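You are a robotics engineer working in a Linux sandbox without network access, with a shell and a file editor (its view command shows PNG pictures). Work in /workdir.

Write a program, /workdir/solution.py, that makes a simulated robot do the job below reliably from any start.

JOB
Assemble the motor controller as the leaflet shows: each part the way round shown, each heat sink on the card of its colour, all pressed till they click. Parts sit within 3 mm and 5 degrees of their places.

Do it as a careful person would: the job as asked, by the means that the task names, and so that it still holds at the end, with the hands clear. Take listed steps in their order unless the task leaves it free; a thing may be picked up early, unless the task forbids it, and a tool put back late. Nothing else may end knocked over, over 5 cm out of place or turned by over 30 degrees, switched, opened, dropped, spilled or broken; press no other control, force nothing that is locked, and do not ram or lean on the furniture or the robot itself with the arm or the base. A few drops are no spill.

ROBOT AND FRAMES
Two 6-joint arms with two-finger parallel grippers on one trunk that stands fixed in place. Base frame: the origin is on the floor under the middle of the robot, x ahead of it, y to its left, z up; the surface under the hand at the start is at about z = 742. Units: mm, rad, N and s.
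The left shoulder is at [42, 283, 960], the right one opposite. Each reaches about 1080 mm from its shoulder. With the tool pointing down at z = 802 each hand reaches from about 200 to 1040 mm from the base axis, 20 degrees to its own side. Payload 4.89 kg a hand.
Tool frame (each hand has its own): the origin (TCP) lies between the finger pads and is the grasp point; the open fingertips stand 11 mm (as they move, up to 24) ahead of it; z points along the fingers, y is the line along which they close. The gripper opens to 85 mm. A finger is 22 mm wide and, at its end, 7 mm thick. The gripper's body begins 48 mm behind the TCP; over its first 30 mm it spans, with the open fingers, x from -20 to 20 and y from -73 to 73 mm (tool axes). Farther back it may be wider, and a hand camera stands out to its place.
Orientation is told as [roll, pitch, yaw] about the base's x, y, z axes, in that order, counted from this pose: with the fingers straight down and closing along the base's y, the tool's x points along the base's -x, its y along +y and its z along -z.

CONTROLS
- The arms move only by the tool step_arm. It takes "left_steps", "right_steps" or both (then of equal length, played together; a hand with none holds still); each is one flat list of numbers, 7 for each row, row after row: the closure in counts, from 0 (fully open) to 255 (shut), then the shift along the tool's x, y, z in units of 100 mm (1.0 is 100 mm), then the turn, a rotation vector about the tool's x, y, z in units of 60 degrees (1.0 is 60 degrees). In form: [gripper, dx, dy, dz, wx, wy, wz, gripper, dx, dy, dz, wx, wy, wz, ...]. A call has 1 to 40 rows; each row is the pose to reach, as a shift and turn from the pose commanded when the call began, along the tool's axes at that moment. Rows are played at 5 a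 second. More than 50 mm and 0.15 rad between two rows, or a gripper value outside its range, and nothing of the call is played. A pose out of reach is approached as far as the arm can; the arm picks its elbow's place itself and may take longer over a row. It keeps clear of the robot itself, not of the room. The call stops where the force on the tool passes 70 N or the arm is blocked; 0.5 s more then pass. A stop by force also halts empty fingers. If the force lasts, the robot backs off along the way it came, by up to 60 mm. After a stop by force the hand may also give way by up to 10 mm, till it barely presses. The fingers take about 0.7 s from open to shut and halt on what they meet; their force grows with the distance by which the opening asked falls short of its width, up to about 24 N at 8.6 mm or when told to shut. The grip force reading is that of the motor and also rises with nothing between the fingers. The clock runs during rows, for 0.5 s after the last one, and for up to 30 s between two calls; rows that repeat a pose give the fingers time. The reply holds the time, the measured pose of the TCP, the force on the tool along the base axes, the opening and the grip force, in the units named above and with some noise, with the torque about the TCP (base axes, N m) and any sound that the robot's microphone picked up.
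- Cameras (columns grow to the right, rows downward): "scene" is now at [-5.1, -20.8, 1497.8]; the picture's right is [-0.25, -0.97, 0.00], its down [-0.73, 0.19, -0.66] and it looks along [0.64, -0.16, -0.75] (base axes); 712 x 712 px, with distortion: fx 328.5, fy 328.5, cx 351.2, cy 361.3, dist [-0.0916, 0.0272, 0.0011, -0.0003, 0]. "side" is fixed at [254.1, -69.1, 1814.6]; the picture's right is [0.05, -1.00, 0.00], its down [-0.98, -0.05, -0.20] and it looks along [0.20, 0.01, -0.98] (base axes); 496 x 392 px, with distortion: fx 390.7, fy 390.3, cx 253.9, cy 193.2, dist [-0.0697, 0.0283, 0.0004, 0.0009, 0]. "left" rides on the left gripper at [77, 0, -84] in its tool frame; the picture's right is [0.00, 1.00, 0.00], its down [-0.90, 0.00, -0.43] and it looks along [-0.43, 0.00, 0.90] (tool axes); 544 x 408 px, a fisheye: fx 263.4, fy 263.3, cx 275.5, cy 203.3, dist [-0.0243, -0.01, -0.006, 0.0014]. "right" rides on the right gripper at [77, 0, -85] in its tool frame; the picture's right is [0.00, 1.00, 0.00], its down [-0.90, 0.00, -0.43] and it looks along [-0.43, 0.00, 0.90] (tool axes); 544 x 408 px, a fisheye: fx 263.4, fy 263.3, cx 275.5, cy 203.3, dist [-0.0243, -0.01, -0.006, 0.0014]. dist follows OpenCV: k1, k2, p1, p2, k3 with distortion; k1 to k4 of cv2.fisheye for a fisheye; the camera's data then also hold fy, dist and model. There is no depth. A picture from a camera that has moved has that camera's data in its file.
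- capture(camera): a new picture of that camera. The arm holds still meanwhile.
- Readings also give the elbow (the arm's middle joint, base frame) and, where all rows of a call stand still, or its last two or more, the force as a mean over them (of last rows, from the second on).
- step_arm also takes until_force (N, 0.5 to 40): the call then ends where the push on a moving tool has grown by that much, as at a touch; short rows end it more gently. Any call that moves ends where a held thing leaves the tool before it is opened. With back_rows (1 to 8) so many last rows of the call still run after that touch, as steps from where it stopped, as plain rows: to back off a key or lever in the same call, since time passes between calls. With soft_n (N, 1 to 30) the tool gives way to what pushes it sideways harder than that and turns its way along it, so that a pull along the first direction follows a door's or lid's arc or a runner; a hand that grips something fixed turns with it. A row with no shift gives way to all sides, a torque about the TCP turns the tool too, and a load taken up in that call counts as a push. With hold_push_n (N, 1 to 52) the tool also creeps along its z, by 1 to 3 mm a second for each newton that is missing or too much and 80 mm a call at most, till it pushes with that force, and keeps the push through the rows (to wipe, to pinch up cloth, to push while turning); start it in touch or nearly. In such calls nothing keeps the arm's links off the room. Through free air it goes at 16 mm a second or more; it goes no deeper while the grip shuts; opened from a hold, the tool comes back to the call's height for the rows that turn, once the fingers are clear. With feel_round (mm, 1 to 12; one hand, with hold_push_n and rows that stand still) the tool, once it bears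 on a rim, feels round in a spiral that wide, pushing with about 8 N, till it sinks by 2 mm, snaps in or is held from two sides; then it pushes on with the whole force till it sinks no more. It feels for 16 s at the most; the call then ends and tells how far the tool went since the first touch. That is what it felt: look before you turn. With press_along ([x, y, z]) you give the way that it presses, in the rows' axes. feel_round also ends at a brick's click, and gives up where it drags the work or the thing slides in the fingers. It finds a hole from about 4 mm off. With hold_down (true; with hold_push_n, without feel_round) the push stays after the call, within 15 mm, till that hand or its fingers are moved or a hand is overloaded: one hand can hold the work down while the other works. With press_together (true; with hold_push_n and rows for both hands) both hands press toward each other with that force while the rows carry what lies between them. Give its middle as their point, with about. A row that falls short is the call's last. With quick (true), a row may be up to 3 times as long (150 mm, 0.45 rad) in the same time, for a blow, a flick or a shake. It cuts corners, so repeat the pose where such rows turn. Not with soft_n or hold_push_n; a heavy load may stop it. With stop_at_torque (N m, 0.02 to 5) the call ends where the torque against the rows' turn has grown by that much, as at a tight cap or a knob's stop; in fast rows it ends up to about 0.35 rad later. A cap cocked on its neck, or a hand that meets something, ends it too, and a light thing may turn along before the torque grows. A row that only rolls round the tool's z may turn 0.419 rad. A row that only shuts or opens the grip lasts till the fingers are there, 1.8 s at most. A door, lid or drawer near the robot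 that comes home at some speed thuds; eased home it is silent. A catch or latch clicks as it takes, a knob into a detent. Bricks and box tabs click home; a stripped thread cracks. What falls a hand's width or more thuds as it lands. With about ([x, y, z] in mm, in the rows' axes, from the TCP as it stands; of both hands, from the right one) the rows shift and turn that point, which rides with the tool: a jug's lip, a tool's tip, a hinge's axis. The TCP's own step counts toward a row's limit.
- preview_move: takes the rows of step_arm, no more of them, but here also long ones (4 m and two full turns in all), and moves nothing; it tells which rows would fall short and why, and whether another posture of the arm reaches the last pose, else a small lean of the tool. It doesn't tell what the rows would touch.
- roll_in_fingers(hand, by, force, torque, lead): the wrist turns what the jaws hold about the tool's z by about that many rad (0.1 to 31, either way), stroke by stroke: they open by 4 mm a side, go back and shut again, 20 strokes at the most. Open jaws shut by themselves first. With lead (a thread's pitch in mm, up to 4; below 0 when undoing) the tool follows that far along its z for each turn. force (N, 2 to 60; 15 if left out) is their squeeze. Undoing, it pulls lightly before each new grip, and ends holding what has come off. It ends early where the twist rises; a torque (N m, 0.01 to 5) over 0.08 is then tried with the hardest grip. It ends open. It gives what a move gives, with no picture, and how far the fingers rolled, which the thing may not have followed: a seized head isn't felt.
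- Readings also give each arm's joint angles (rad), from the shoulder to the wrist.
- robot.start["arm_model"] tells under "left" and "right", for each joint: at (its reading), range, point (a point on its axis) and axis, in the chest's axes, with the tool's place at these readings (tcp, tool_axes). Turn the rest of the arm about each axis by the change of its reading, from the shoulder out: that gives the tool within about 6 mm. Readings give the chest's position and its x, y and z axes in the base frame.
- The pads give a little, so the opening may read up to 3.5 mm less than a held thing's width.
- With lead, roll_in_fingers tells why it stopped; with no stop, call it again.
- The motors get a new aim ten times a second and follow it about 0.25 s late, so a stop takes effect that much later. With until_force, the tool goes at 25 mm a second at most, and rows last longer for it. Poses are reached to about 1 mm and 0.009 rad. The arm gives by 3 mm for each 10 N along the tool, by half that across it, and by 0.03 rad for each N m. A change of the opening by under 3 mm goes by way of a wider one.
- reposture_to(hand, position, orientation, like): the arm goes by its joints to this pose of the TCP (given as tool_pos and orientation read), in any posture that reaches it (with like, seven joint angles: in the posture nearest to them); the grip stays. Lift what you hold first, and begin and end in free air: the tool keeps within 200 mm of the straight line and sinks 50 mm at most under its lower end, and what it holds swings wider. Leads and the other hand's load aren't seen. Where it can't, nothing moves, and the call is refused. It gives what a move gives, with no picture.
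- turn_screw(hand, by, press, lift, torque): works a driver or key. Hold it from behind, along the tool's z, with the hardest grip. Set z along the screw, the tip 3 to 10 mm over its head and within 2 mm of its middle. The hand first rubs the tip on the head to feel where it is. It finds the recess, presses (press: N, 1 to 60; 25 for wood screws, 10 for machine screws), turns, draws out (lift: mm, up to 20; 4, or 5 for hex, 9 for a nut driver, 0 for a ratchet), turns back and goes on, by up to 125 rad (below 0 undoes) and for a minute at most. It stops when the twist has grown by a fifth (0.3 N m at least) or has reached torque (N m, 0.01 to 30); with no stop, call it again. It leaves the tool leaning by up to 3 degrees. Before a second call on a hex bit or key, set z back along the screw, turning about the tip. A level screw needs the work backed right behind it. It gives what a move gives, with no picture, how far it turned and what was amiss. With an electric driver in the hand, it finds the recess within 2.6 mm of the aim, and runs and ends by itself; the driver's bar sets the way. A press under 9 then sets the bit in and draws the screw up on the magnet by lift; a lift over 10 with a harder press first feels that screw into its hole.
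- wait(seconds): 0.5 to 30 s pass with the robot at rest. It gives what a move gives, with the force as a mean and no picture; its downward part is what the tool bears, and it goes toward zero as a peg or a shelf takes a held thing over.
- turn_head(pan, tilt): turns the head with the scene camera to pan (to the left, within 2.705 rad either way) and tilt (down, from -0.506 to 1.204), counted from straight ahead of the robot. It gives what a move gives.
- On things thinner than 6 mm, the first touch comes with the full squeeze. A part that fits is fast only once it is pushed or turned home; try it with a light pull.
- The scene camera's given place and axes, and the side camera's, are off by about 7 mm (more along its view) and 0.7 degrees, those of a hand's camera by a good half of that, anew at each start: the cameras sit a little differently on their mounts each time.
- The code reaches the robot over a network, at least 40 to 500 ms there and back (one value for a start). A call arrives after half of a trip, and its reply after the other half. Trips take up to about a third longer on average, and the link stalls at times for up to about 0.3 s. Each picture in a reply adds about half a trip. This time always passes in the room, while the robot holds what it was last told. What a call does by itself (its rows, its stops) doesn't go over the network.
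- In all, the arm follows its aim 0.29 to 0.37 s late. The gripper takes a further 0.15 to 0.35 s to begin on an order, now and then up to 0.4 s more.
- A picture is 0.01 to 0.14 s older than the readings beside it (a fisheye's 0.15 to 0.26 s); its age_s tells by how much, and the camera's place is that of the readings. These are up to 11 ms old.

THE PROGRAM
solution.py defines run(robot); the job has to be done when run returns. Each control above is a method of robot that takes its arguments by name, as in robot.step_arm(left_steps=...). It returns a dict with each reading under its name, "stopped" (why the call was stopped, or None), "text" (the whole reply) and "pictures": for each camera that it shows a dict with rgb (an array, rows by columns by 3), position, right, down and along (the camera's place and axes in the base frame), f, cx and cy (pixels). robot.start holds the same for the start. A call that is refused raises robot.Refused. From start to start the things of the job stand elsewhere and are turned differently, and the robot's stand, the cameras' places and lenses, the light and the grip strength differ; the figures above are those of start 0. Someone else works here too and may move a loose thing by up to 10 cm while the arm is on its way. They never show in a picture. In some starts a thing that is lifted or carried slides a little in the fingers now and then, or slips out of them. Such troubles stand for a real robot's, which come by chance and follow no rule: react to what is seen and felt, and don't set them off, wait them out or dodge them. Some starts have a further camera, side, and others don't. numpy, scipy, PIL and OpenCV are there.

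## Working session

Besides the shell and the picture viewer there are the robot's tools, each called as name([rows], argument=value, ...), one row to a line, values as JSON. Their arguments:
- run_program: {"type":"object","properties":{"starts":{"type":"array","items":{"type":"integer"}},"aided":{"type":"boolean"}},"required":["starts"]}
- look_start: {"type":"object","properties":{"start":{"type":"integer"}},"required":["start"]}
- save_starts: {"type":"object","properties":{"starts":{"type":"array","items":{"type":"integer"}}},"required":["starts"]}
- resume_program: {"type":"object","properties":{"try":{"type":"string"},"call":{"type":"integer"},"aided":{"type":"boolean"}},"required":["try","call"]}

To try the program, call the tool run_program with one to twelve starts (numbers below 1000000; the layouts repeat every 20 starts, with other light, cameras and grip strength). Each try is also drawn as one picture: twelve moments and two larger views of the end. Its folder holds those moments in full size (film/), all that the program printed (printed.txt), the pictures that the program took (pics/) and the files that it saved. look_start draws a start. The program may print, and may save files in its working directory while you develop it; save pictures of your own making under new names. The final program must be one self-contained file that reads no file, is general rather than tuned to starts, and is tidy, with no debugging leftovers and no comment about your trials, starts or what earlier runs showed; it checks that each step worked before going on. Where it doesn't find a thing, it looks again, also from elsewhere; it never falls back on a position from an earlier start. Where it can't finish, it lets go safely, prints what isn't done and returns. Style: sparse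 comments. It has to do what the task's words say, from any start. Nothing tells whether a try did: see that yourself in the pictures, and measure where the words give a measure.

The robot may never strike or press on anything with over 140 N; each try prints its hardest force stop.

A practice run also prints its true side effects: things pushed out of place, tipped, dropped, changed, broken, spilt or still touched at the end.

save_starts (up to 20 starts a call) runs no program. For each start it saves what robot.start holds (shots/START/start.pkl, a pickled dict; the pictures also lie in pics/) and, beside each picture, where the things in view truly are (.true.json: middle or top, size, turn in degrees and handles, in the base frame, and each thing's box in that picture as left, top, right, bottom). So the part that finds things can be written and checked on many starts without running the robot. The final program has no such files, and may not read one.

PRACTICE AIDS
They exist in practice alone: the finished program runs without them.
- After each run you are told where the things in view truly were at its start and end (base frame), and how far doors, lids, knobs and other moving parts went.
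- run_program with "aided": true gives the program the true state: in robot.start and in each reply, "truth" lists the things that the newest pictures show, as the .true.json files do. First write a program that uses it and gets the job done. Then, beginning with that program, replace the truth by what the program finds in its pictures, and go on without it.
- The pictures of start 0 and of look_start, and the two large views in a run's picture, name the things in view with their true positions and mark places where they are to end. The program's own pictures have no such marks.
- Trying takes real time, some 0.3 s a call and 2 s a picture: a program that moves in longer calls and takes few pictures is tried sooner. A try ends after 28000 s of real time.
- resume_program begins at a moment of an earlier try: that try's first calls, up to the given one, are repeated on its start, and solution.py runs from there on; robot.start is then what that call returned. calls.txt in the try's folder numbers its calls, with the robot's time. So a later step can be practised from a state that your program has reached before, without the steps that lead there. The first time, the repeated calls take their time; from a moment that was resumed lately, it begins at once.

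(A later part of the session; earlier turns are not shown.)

```bash
cd /workdir && wc -l src/*.py devlog.py && cat src/a_geom.py src/b_models.py
```

```text
  284 src/a_geom.py
  195 src/b_models.py
  228 src/c_see.py
  149 src/d_arm.py
  153 src/e_bench.py
  104 src/e_stray.py
  198 src/f_plan.py
  470 src/g_job.py
   74 devlog.py
 1855 total
import contextlib
import functools
import itertools

import cv2
import numpy as np
from scipy.spatial import ConvexHull
from scipy.spatial.transform import Rotation

UP = np.array([0.0, 0.0, 1.0])
TOOL_DOWN = np.diag([-1.0, 1.0, -1.0])
PAINTS = {
    "table": (128, 168, 192), "dark": (42, 45, 48), "white": (225, 228, 225), "steel": (180, 188, 188),
    "mirror": (160, 195, 215), "print": (165, 172, 178), "gold": (190, 165, 90), "red": (165, 38, 36),
    "purple": (92, 48, 140), "blue": (33, 68, 145), "green": (70, 180, 95), "orange": (230, 128, 48),
    "yellow": (222, 196, 45), "teal": (28, 138, 142), "board": (50, 125, 75), "pink": (240, 160, 190),
}
PAINT = {name: i for i, name in enumerate(PAINTS)}
COLOURS = np.array(list(PAINTS.values()), np.float32)


def frame(turn=np.eye(3), place=(0, 0, 0)):
    T = np.eye(4)
    T[:3, :3] = turn
    T[:3, 3] = place
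    return T


def shift(x=0.0, y=0.0, z=0.0):
    return frame(place=(x, y, z))


def spin(axis, degrees):
    return frame(Rotation.from_euler(axis, degrees, degrees=True).as_matrix())


def twist(x):
    return frame(Rotation.from_rotvec(x[3:6]).as_matrix(), x[:3])


def inv(T):
    return frame(T[:3, :3].T, -T[:3, :3].T @ T[:3, 3])


def apply(T, points):
    return np.asarray(points, float) @ T[:3, :3].T + T[:3, 3]


def unit(v):
    return v / (np.linalg.norm(v, axis=-1, keepdims=True) + 1e-12)


def rotvec(T):
    return Rotation.from_matrix(T[:3, :3]).as_rotvec()


def angle(T):
    return np.degrees(np.linalg.norm(rotvec(T)))


def heading(T):
    return np.degrees(np.arctan2(T[1, 0], T[0, 0]))


def wrap(degrees):
    return (degrees + 180) % 360 - 180


def tool(place, yaw=0.0, pitch=0.0):
    return shift(*place) @ spin("z", yaw) @ spin("y", pitch) @ frame(TOOL_DOWN)


class Picture:
    """A camera picture with its lens model and its pose in the base frame."""

    def __init__(self, data, pose=None):
        self.rgb = np.asarray(data["rgb"], np.float32)
        self.focal = np.array([data["f"], data.get("fy", data["f"])])
        self.centre = np.array([data["cx"], data["cy"]])
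        self.dist = np.append(np.asarray(data.get("dist", []), float), np.zeros(5))[:5]
        self.fisheye = data.get("model") == "fisheye"
        axes = np.array([data["right"], data["down"], data["along"]], float).T
        self.pose = frame(Rotation.from_matrix(axes).as_matrix(), data["position"]) if pose is None else pose
        self.blinds, self.backdrops = [], []

    @property
    def eye(self):
        return self.pose[:3, 3]

    def lens(self, q):
        k = self.dist
        if self.fisheye:
            r = np.hypot(q[..., 0], q[..., 1]) + 1e-9
            a = np.arctan2(r, q[..., 2])
            s = a * a
            xy = q[..., :2] * (a * (1 + s * (k[0] + s * (k[1] + s * (k[2] + s * k[3])))) / r)[..., None]
        else:
            xy = np.clip(q[..., :2] / np.maximum(q[..., 2:], 1e-3), -2, 2)
            s = (xy ** 2).sum(-1)
            xy = xy * (1 + s * (k[0] + s * (k[1] + s * k[4])))[..., None]
        return xy * self.focal + self.centre

    def project(self, points):
        return self.lens(apply(inv(self.pose), points))

    def inside(self, uv, margin=3):
        h, w = self.rgb.shape[:2]
        ok = (uv[..., 0] > margin) & (uv[..., 0] < w - margin) & (uv[..., 1] > margin) & (uv[..., 1] < h - margin)
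        if self.fisheye:
            ok &= np.linalg.norm(uv - self.centre, axis=-1) < 0.97 * self.focal[0]
        return ok

    def sees(self, points, against_table=False):
        """Which points lie in the picture and are not hidden; if asked, with no backdrop behind them either."""
        flat = np.reshape(points, (-1, 3))
        ok = self.inside(self.project(flat))
        for things, limit in ((self.blinds, 1), (self.backdrops, 1e3 if against_table else 1)):
            for shape, pose in things:
                back = inv(pose)
                eye = apply(back, self.eye)
                ok[ok] = shape.cast(eye, apply(back, flat[ok]) - eye)[0] > limit
        return ok.reshape(np.shape(points)[:-1])

    def sample(self, uv):
        uv = uv.astype(np.float32)
        return cv2.remap(self.rgb, uv[..., 0], uv[..., 1], cv2.INTER_CUBIC, borderMode=cv2.BORDER_REPLICATE)


def box(size, z, paint, at=(0, 0), bevel=0.0, drum=False, sharp=True):
    """A block (or an upright drum) of a shape; z is its foot and top."""
    return ((*at, (z[0] + z[1]) / 2), (size[0] / 2, size[1] / 2, (z[1] - z[0]) / 2), PAINT[paint], bevel, drum, sharp)


class Shape:
    """A solid made of blocks and drums, with points along its edges."""

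    def __init__(self, pieces, spacing=1.5):
        self.pieces = pieces
        self.mid, self.half, self.paint, self.bevel, self.drum, self.sharp = map(np.array, zip(*pieces))
        self.low, self.high = (self.mid - self.half).min(0), (self.mid + self.half).max(0)
        self.centre, self.size = (self.low + self.high) / 2, self.high - self.low
        self.radius = np.linalg.norm(self.size) / 2
        signs = np.array([[x, y, z] for x in (-1, 1) for y in (-1, 1) for z in (-1, 1)])
        self.corners = (self.mid[:, None] + self.half[:, None] * signs).reshape(-1, 3)
        rows = [row for i in np.flatnonzero(self.sharp) for row in self._edges(i, spacing)]
        if rows:
            self.point, self.along, self.face1, self.face2, self.owner, self.crease = map(np.array, zip(*rows))

    def _edges(self, i, spacing):
        mid, half, eye = self.mid[i], self.half[i], np.eye(3)

        def stations(h):
            n = int((2 * h - 1.0) / spacing + 0.6)
            return (np.arange(n) - (n - 1) / 2) * spacing

        if self.drum[i]:
            n = max(8, int(2 * np.pi * half[0] / spacing))
            for a in np.arange(n) * 2 * np.pi / n:
                out, before, after = (np.array([np.cos(b), np.sin(b), 0]) for b in (a, a - np.pi / n, a + np.pi / n))
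                for s in (-1, 1):
                    yield mid + out * half[0] + s * UP * half[2], np.cross(UP, out), out, s * UP, i, True
                for t in stations(half[2]):
                    yield mid + out * half[0] + t * UP, UP, before, after, i, False
            return
        for a, b, c in ((0, 1, 2), (1, 2, 0), (2, 0, 1)):
            for sb in (-1, 1):
                for sc in (-1, 1) if half[2] > 0.1 or a == 1 else (1,) if a == 0 else ():
                    if half[2] <= 0.1 and a == 1 and sb < 0:
                        continue
                    for t in stations(half[a]):
                        place = mid + eye[a] * t + eye[b] * half[b] * sb + eye[c] * half[c] * sc
                        yield place, eye[a], eye[b] * sb, eye[c] * sc, i, True

    def cast(self, eye, rays):
        """First hit of each ray: its length in rays (inf for none), the piece and the face's axis."""
        rays = np.where(np.abs(rays) < 1e-6, 1e-6, rays).astype(np.float32)
        step = 1 / rays.T
        best = np.full(len(rays), np.inf, np.float32)
        piece = np.full(len(rays), -1)
        axis = np.zeros(len(rays), int)
        for i, (mid, half) in enumerate(zip((self.mid - eye).astype(np.float32), self.half.astype(np.float32))):
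            middle, spread = mid[:, None] * step, half[:, None] * np.abs(step)
            if self.drum[i]:
                flat = (rays[:, :2] ** 2).sum(1)
                middle[:2] = rays[:, :2] @ mid[:2] / flat
                room = half[0] ** 2 - (rays[:, 0] * mid[1] - rays[:, 1] * mid[0]) ** 2 / flat
                spread[:2] = np.sign(room) * np.sqrt(np.abs(room) / flat)
            enter = middle - spread
            near = enter.max(0)
            hit = np.flatnonzero((near < (middle + spread).min(0)) & (near < best) & (near > 0))
            best[hit], piece[hit], axis[hit] = near[hit], i, enter[:, hit].argmax(0)
        return best, piece, axis

    def shade(self, piece, axis, pose, ground):
        light = 0.58 + 0.42 * np.abs(pose[2, :3])
        return np.where((piece >= 0)[:, None], COLOURS[self.paint[piece]] * light[axis][:, None], ground)

    def outline(self, picture, pose, ground=None):
        """The edge points that the picture should show, their directions and the colour step across them."""
        eye = apply(inv(pose), picture.eye)
        sight = unit(self.point - eye)
        front1, front2 = (sight * self.face1).sum(1) < 0, (sight * self.face2).sum(1) < 0
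        keep = np.flatnonzero((front1 != front2) | (front1 & self.crease))
        point, along, sight, rim = self.point[keep], self.along[keep], sight[keep], (front1 != front2)[keep]
        out = self.face1[keep] + self.face2[keep]
        across = unit(np.cross(sight, along))
        flip = np.where((across * out).sum(1) < 0, -1, 1)[:, None]
        across, along = across * flip, along * flip
        point = point + self.bevel[self.owner[keep]][:, None] * (np.where(rim[:, None], across, unit(out)) - out)
        gap = 0.3 + 0.4 * self.bevel[self.owner[keep]][:, None]
        reach = np.linalg.norm(point - eye, axis=1)
        (t1, piece1, axis1), (t2, piece2, axis2) = (self.cast(eye, point + s * gap * across - eye) for s in (-1, 1))
        back = np.full(3, np.nan) if ground is None else ground
        step = self.shade(piece2, axis2, pose, back) - self.shade(piece1, axis1, pose, back)
        ok = (piece1 == self.owner[keep]) & ((1 - np.minimum(t1, t2)) * reach < 2.5)
        ok &= ~(np.abs(step).max(1) < 12) & (np.abs((sight * along).sum(1)) < 0.9)
        ok &= picture.sees(apply(pose, point))
        return point[ok], along[ok], across[ok], step[ok]


def find_edges(picture, shape, pose, reach, ground=None):
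    """Search across each edge of the shape; gives model points, picture points, normals and weights."""
    point, along, across, step = shape.outline(picture, pose, ground)
    if len(point) < 4:
        return point, np.zeros((len(point), 2)), np.zeros((len(point), 2)), np.zeros(len(point))
    uv = picture.project(apply(pose, point))
    tangent = unit(picture.project(apply(pose, point + 0.1 * along)) - uv)
    normal = tangent[:, ::-1] * [1, -1]
    normal *= np.sign(((picture.project(apply(pose, point + 0.1 * across)) - uv) * normal).sum(1))[:, None]
    offsets = np.arange(-2 * reach - 4, 2 * reach + 5) / 2
    line = uv[:, None] + offsets[:, None] * normal[:, None]
    profile = sum(picture.sample(line + t * tangent[:, None]) for t in (-1, 0, 1)) / 3
    slope = (profile[:, 3:-1] - profile[:, 1:-3]) / 2 + (profile[:, 4:] - profile[:, :-4]) / 4
    contrast = np.linalg.norm(slope, axis=2)
    known = np.nan_to_num(np.linalg.norm(step, axis=1)) > 70
    agree = (slope * unit(np.nan_to_num(step))[:, None]).sum(2) / (contrast + 1e-6)
    contrast = contrast * np.where(known[:, None], np.clip(0.5 + agree, 0.05, 1), 1)
    left, middle, right = contrast[:, :-2], contrast[:, 1:-1], contrast[:, 2:]
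    offsets = offsets[3:-3]
    merit = np.where((middle >= left) & (middle > right), np.sqrt(middle), 0) * np.exp(-(offsets / (1.3 * reach)) ** 2)
    pick = np.arange(len(point)), merit.argmax(1)
    left, middle, right = left[pick], middle[pick], right[pick]
    found = offsets[pick[1]] + 0.25 * np.clip((right - left) / (2 * middle - left - right + 1e-6), -1, 1)
    weight = np.where(merit[pick] > 0, np.clip((middle - 4) / 25, 0, 1), 0)
    return point, uv + found[:, None] * normal, normal, weight


def solve(misfit, x, sigma, scale, rounds=4):
    """Robust Gauss-Newton; misfit gives residuals and weights, sigma is the prior spread about zero."""
    x, sigma = np.array(x, float), np.asarray(sigma, float)
    steps = np.minimum(sigma, 1) * 1e-3
    for _ in range(rounds):
        r, weight = misfit(x)
        J = np.stack([(misfit(x + d)[0] - r) / h for d, h in zip(np.diag(steps), steps)], 1)
        weight = weight / (1 + (r / scale) ** 2) ** 2
        x -= np.linalg.solve(J.T @ (J * weight[:, None]) + np.diag(sigma ** -2.0), J.T @ (weight * r) + x / sigma ** 2)
    return x


def edge_gaps(picture, pose, edges):
    point, uv, normal, _ = edges
    return ((picture.project(apply(pose, point)) - uv) * normal).sum(1)


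def refine(pictures, shape, pose, sigma, axes=np.eye(4), reaches=(4, 3, 2, 1.5), ground=None, start=None):
    """Fit a shape's pose to edges. It may shift and turn about its middle, along the given axes, by about sigma."""
    pivot = frame(axes[:3, :3], apply(pose, shape.centre))
    local = inv(pivot) @ pose
    x = np.zeros(6) if start is None else np.array(start, float)
    sigma = np.maximum(sigma, 1e-4)

    def placed(x):
        return pivot @ twist(x) @ local

    def misfit(x):
        return np.concatenate([edge_gaps(p, placed(x), e) for p, e in zip(pictures, edges)]), weight

    for reach in reaches:
        edges = [find_edges(p, shape, placed(x), reach, ground) for p in pictures]
        weight = np.concatenate([e[3] for e in edges])
        if weight.sum() < 4:
            return placed(x), 0.0
        x = solve(misfit, x, sigma, 0.6 * reach, 3)
    return placed(x), float(np.mean(np.minimum(2 * weight, 1) * (np.abs(misfit(x)[0]) < 0.8)))


TABLE_Z = 742.0
BOARD_HEIGHT = 21.6
CARD_COLOURS = ("red", "purple", "blue")


def mark(size, z, paint, at):
    return box(size, (z, z + 0.1), paint, at, sharp=False)


def board_shape():
    pieces = [box((240, 150), (-1.6, 0), "board"), box((18.3, 13.3), (0, 9), "orange", (76, 58))]
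    for u, paint in zip((-90, -42, 6), CARD_COLOURS):
        pieces += [box((24.3, 13.3), (0, 9), "green", (u, 58)), box((24.2, 13.8), (0, 0.1), paint, (u, 11.8)),
                   box((24.9, 8.9), (0, 8.5), "dark", (u, 28)), box((16.9, 8.9), (0, 8.5), "dark", (u, -4))]
    pieces += [box((24.3, 18.3), (0, 9), "white", (54, v)) for v in (20, -16, -52)]
    for v, paint in ((20, "red"), (-12, "yellow")):
        pieces += [box((24, 9), (0, 9), "dark", (98, v)), box((16.3, 6.8), (0, 0.1), paint, (98, v - 8.4))]
    pieces += [box((42, 3.9), (0, 8.5), "dark", (-88, -49 + s * 7.62)) for s in (-1, 1)]
    pieces += [box((13.9, 4.9), (0, 8.5), "dark", (-34, -38.5)), box((23.9, 4.9), (0, 8.5), "dark", (-34, -59.5))]
    for at in ((12, -50), (98, -48)):
        pieces += [box((12.2, 12.2), (0, 6.9), "steel", at), box((6, 6), (6.9, 17), "steel", at, drum=True, sharp=False)]
    pieces += [box((8, 8), (0, 12), "dark", at, drum=True, sharp=False) for at in ((37, 59), (51, 59), (104, 51))]
    return Shape(pieces, 2.5)


def terminal(paint, width, poles, pitch):
    holes = [box((3, 4), (21, 21.1), "dark", ((i - (poles - 1) / 2) * pitch, 0)) for i in range(poles)]
    return [box((width, 13), (8, 21), paint, bevel=0.8), box((width - 2, 9), (0, 8), paint, bevel=0.3), *holes]


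def card(paint):
    pieces = [box((34, 44), (8.5, 10.1), paint), box((32.6, 17.4), (10.1, 13), "dark", bevel=0.3),
              box((21, 5), (0, 8.5), "dark", (0, 16)), box((13, 5), (0, 8.5), "dark", (0, -16)),
              box((7.4, 7.4), (10.1, 13.5), "yellow", (8, -17), bevel=0.4), mark((3.5, 3.5), 13.5, "white", (8, -17)),
              mark((19, 5.5), 13, "print", (0, 0)), mark((30, 2), 10.1, "white", (0, -11)),
              mark((4, 6), 10.1, "white", (-11, -17))]
    for u in (-9, 9):
        pieces += [box((6, 6), (10.1, 15.9), "dark", (u, 17.8), drum=True),
                   box((4.6, 4.6), (15.9, 16), "steel", (u, 17.8), drum=True)]
    return pieces


def heat_sink(paint):
    return [box((30, 20), (3, 5.2), paint), *(box((30, 1.3), (0, 3), paint, (0, s * 9.35)) for s in (-1, 1)),
            *(box((1.2, 20), (5.2, 16), paint, ((i - 3.5) * 4.11, 0)) for i in range(8))]


def relay():
    return [box((22, 16), (8, 28), "dark", bevel=1), *(box((1.1, 10), (0, 8), "gold", (u, 0)) for u in (-7, 7)),
            mark((16.5, 3.4), 28, "print", (0, 2.5)), mark((10, 3.4), 28, "print", (0, -2.7))]


def fuse(paint):
    return [box((18.5, 3.8), (6.4, 17.3), paint, bevel=0.4), box((19, 5), (17.3, 19), paint, bevel=0.3),
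            *(box((5, 0.7), (0, 6.4), "steel", (u, 0)) for u in (-4.7, 4.7))]


def processor():
    pieces = [box((45, 18), (8.5, 10.1), "teal"), box((8.7, 7.8), (10.1, 14), "steel", (-19.1, 0), bevel=0.6),
              box((3.2, 5.2), (10.1, 11.8), "white", (14.2, 0)),
              box((8, 8), (10.1, 11), "dark", (2, 0), drum=True, sharp=False)]
    for v in (-7.62, 7.62):
        pieces += [box((38.4, 2.5), (6, 8.5), "dark", (0, v)), box((37, 0.7), (0, 6), "gold", (0, v), sharp=False)]
    return pieces


def display():
    return [box((28, 28), (8.5, 9.9), "white"), box((26.5, 19.3), (9.9, 12), "dark", (0, -2)),
            box((12, 2.2), (9.9, 10.8), "orange", (0, -12.7)),
            box((10, 2.4), (0, 8.5), "dark", (0, 10.5)), box((20, 2.4), (0, 8.5), "dark", (0, -10.5))]


def knob():
    return [box((18, 18), (0.2, 15.8), "mirror", drum=True), box((18, 18), (15.8, 16), "steel", drum=True),
            box((18, 18), (0, 0.2), "steel", drum=True), box((6, 6), (-0.1, 0), "dark", drum=True)]


class Kind:
    """A sort of part. Its first piece is what the pads hold, unless hold gives other heights."""

    def __init__(self, name, pieces, paint, turns, axes=(0, 1), hold=None, depth=8.0):
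        self.name, self.paint, self.turns, self.axes, self.depth = name, paint, turns, axes, depth
        self.shape = Shape(pieces, 1.0)
        self.hold_low, self.hold_high = self.shape.mid[0] - self.shape.half[0], self.shape.mid[0] + self.shape.half[0]
        if hold:
            self.hold_low[2], self.hold_high[2] = hold
        self.round = bool(self.shape.drum[0])
        self.block = Shape([box(self.shape.size, (0, self.shape.high[2]), paint, self.shape.centre[:2], sharp=False)])
        self.top = (self.shape.mid + self.shape.half)[(np.abs(self.shape.mid) < self.shape.half + 6)[:, :2].all(1), 2].max()
        volume = self.shape.half.prod(1)
        self.weight_centre = volume @ self.shape.mid / volume.sum()
        self.rests, self.skin = self._rests(), self._skin()

    def _skin(self):
        """Points spread evenly over its outside, from its middle, with their normals and paints."""
        shape, skin = self.shape, []
        cell = np.sqrt((shape.size * np.roll(shape.size, 1)).sum() / 200)
        steps = [(np.arange(n) + 0.5 - n / 2) * size / n for size in shape.size for n in [int(size / cell + 1)]]
        for normal in np.vstack([np.eye(3), -np.eye(3)]):
            targets = np.stack(np.meshgrid(*(s if n == 0 else [0] for s, n in zip(steps, normal))), -1).reshape(-1, 3)
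            rays = targets - 500 * normal
            far, piece, _ = shape.cast(shape.centre + 500 * normal, rays)
            skin += [(500 * normal + t * ray, normal, shape.paint[i]) for t, ray, i in zip(far, rays, piece) if i >= 0]
        points, normals, paints = zip(*skin)
        return np.float32(points), np.float32(normals), np.array(paints)

    def _rests(self):
        """The ways in which it can lie on the table, each with its middle over the origin; upright first."""
        shape, rests = self.shape, []
        for plane in sorted(ConvexHull(shape.corners).equations, key=lambda e: e[2]):
            down = plane[:3]
            on = shape.corners[np.abs(shape.corners @ down + plane[3]) < 0.25]
            turn = frame(Rotation.align_vectors([-UP], [down])[0].as_matrix())
            foot = apply(turn, on - self.weight_centre)[:, :2].astype(np.float32)
            twins = [apply(spin("z", a), down) for a in self.turns]
            if any(r[2, :3] @ d < -0.99 for r in rests for d in twins):
                continue
            if cv2.pointPolygonTest(cv2.convexHull(foot), (0, 0), True) > 0.7:
                middle = apply(turn, shape.centre)
                rests.append(shift(-middle[0], -middle[1], -plane[3]) @ turn)
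        return rests

    def tipped(self, upright):
        """Poses on one of its edges from which it drops back to stand upright."""
        for axis in "xy":
            for degrees in (-48, -38, -28, 28, 38, 48):
                pose = upright @ spin(axis, degrees)
                corners = apply(pose, self.shape.corners)
                edge = corners[corners[:, 2].argmin()]
                if (edge - apply(pose, self.weight_centre))[:2] @ unit(pose[:2, 2]) > 2:
                    yield shift(0, 0, upright[2, 3] - edge[2]) @ pose


HALF_TURNS, ALL_TURNS = (0, 180), tuple(range(0, 360, 30))
BOARD = board_shape()
BASE = Shape([box((241, 151), (-2, -0.1), "board", sharp=False),
              box((260.4, 166.4), (-BOARD_HEIGHT, 6 - BOARD_HEIGHT), "steel", sharp=False)])
KINDS = {kind.name: kind for kind in [
    Kind("green terminal", terminal("green", 22, 4, 5), "green", HALF_TURNS),
    Kind("orange terminal", terminal("orange", 16, 2, 7), "orange", HALF_TURNS),
    *(Kind(c + " card", card(c), c, (0,)) for c in CARD_COLOURS),
    *(Kind(c + " heat sink", heat_sink(c), c, HALF_TURNS, hold=(3, 16), depth=3.0) for c in CARD_COLOURS),
    Kind("relay", relay(), "dark", (0,)),
    *(Kind(c + " fuse", fuse(c), c, HALF_TURNS, hold=(6.4, 19), depth=6.4) for c in ("red", "yellow")),
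    Kind("display", display(), "dark", (0,)),
    Kind("processor", processor(), "teal", (0,), axes=(1, 0), depth=6.0),
    Kind("knob", knob(), "steel", ALL_TURNS, axes=(1,), depth=10.0),
]}

# The leaflet's steps in order: each part and where its foot ends up in the board's frame.
STEPS = [
    *(("green terminal", (u, 58, 1)) for u in (-90, -42, 6)), ("orange terminal", (76, 58, 1)),
    *((c + " card", (u, 12, 0.5)) for c, u in zip(CARD_COLOURS, (-90, -42, 6))),
    *((c + " heat sink", (u, 12, 10.5)) for c, u in zip(CARD_COLOURS, (-90, -42, 6))),
    *(("relay", (54, v, 1)) for v in (20, -16, -52)),
    ("red fuse", (98, 20, 2.6)), ("yellow fuse", (98, -12, 2.6)),
    ("display", (-34, -49, 0.5)), ("processor", (-88, -49, 2.5)),
    ("knob", (12, -50, 7)), ("knob", (98, -48, 7)),
]


def fingertip(width):
    """How far the fingertips stand ahead of the TCP."""
    return float(np.interp(width, (0, 18.4, 32.4, 45.5, 64.9, 85.1), (24.2, 24.3, 23.3, 21.7, 17.7, 10.9)))


def gripper_shape(width):
    """What the gripper hides from its own camera, in the tool frame."""
    tip, half = fingertip(width), width / 2
    pieces = [box((50, 110), (-130, -44), "dark", sharp=False)]
    for s in (-1, 1):
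        pieces += [box((23, 8.2), (tip - 38, tip + 0.3), "dark", (0, s * (half + 3.7)), sharp=False),
                   box((17, 7), (tip - 38, tip - 5), "dark", (0, s * (half + 10.5)), sharp=False),
                   box((40, 34), (-60, tip - 35), "dark", (0, s * (half + 16)), sharp=False),
                   box((34, 40), (-100, tip - 46), "dark", (0, s * (half + 36)), sharp=False)]
    return Shape(pieces)


@functools.lru_cache(16)
def gripper_points(width, play):
    """Points and radii that enclose the gripper while each finger moves out by play, in the tool frame."""
    tip, half = fingertip(width), width / 2
    pad = [(x, s) for x, s in ((0, 0), (3, 0), (6, 0), (8.5, 0.7), (10.3, 2.5), *((11, s) for s in range(5, 40, 4)))]
    finger = [(x, half + y, tip - s, 0) for x, s in pad for y in (0.5, 4 + play / 2, 7.5 + play)]
    finger += [(x, half + play + np.interp(s, (5.5, 10, 48), (8.5, 12.5, 33)), tip - s, 0)
               for x in (0, 4, 7.5) for s in (5.5, 8, 10, 13, 17, 21, 26, 31, 37)]
    finger += [(x, y, z, 5) for z, span in ((tip - 44, half + play + 27), (-42, half + play + 36), (-58, 62), (-78, 66))
               for x in (0, 15) for y in np.linspace(span, half if z > -50 else 0, 4)]
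    points = {(sx * x, sy * y, z, r) for x, y, z, r in finger for sx in (-1, 1) for sy in (-1, 1)}
    points |= {(46 * np.cos(a), 46 * np.sin(a), z, 8) for a in np.arange(18) * np.pi / 9 for z in (-87, -105, -130)}
    points |= {(80, 0, -90, 25), (55, 0, -100, 20)}
    points = np.array(sorted(points))
    return points[:, :3], points[:, 3]
```

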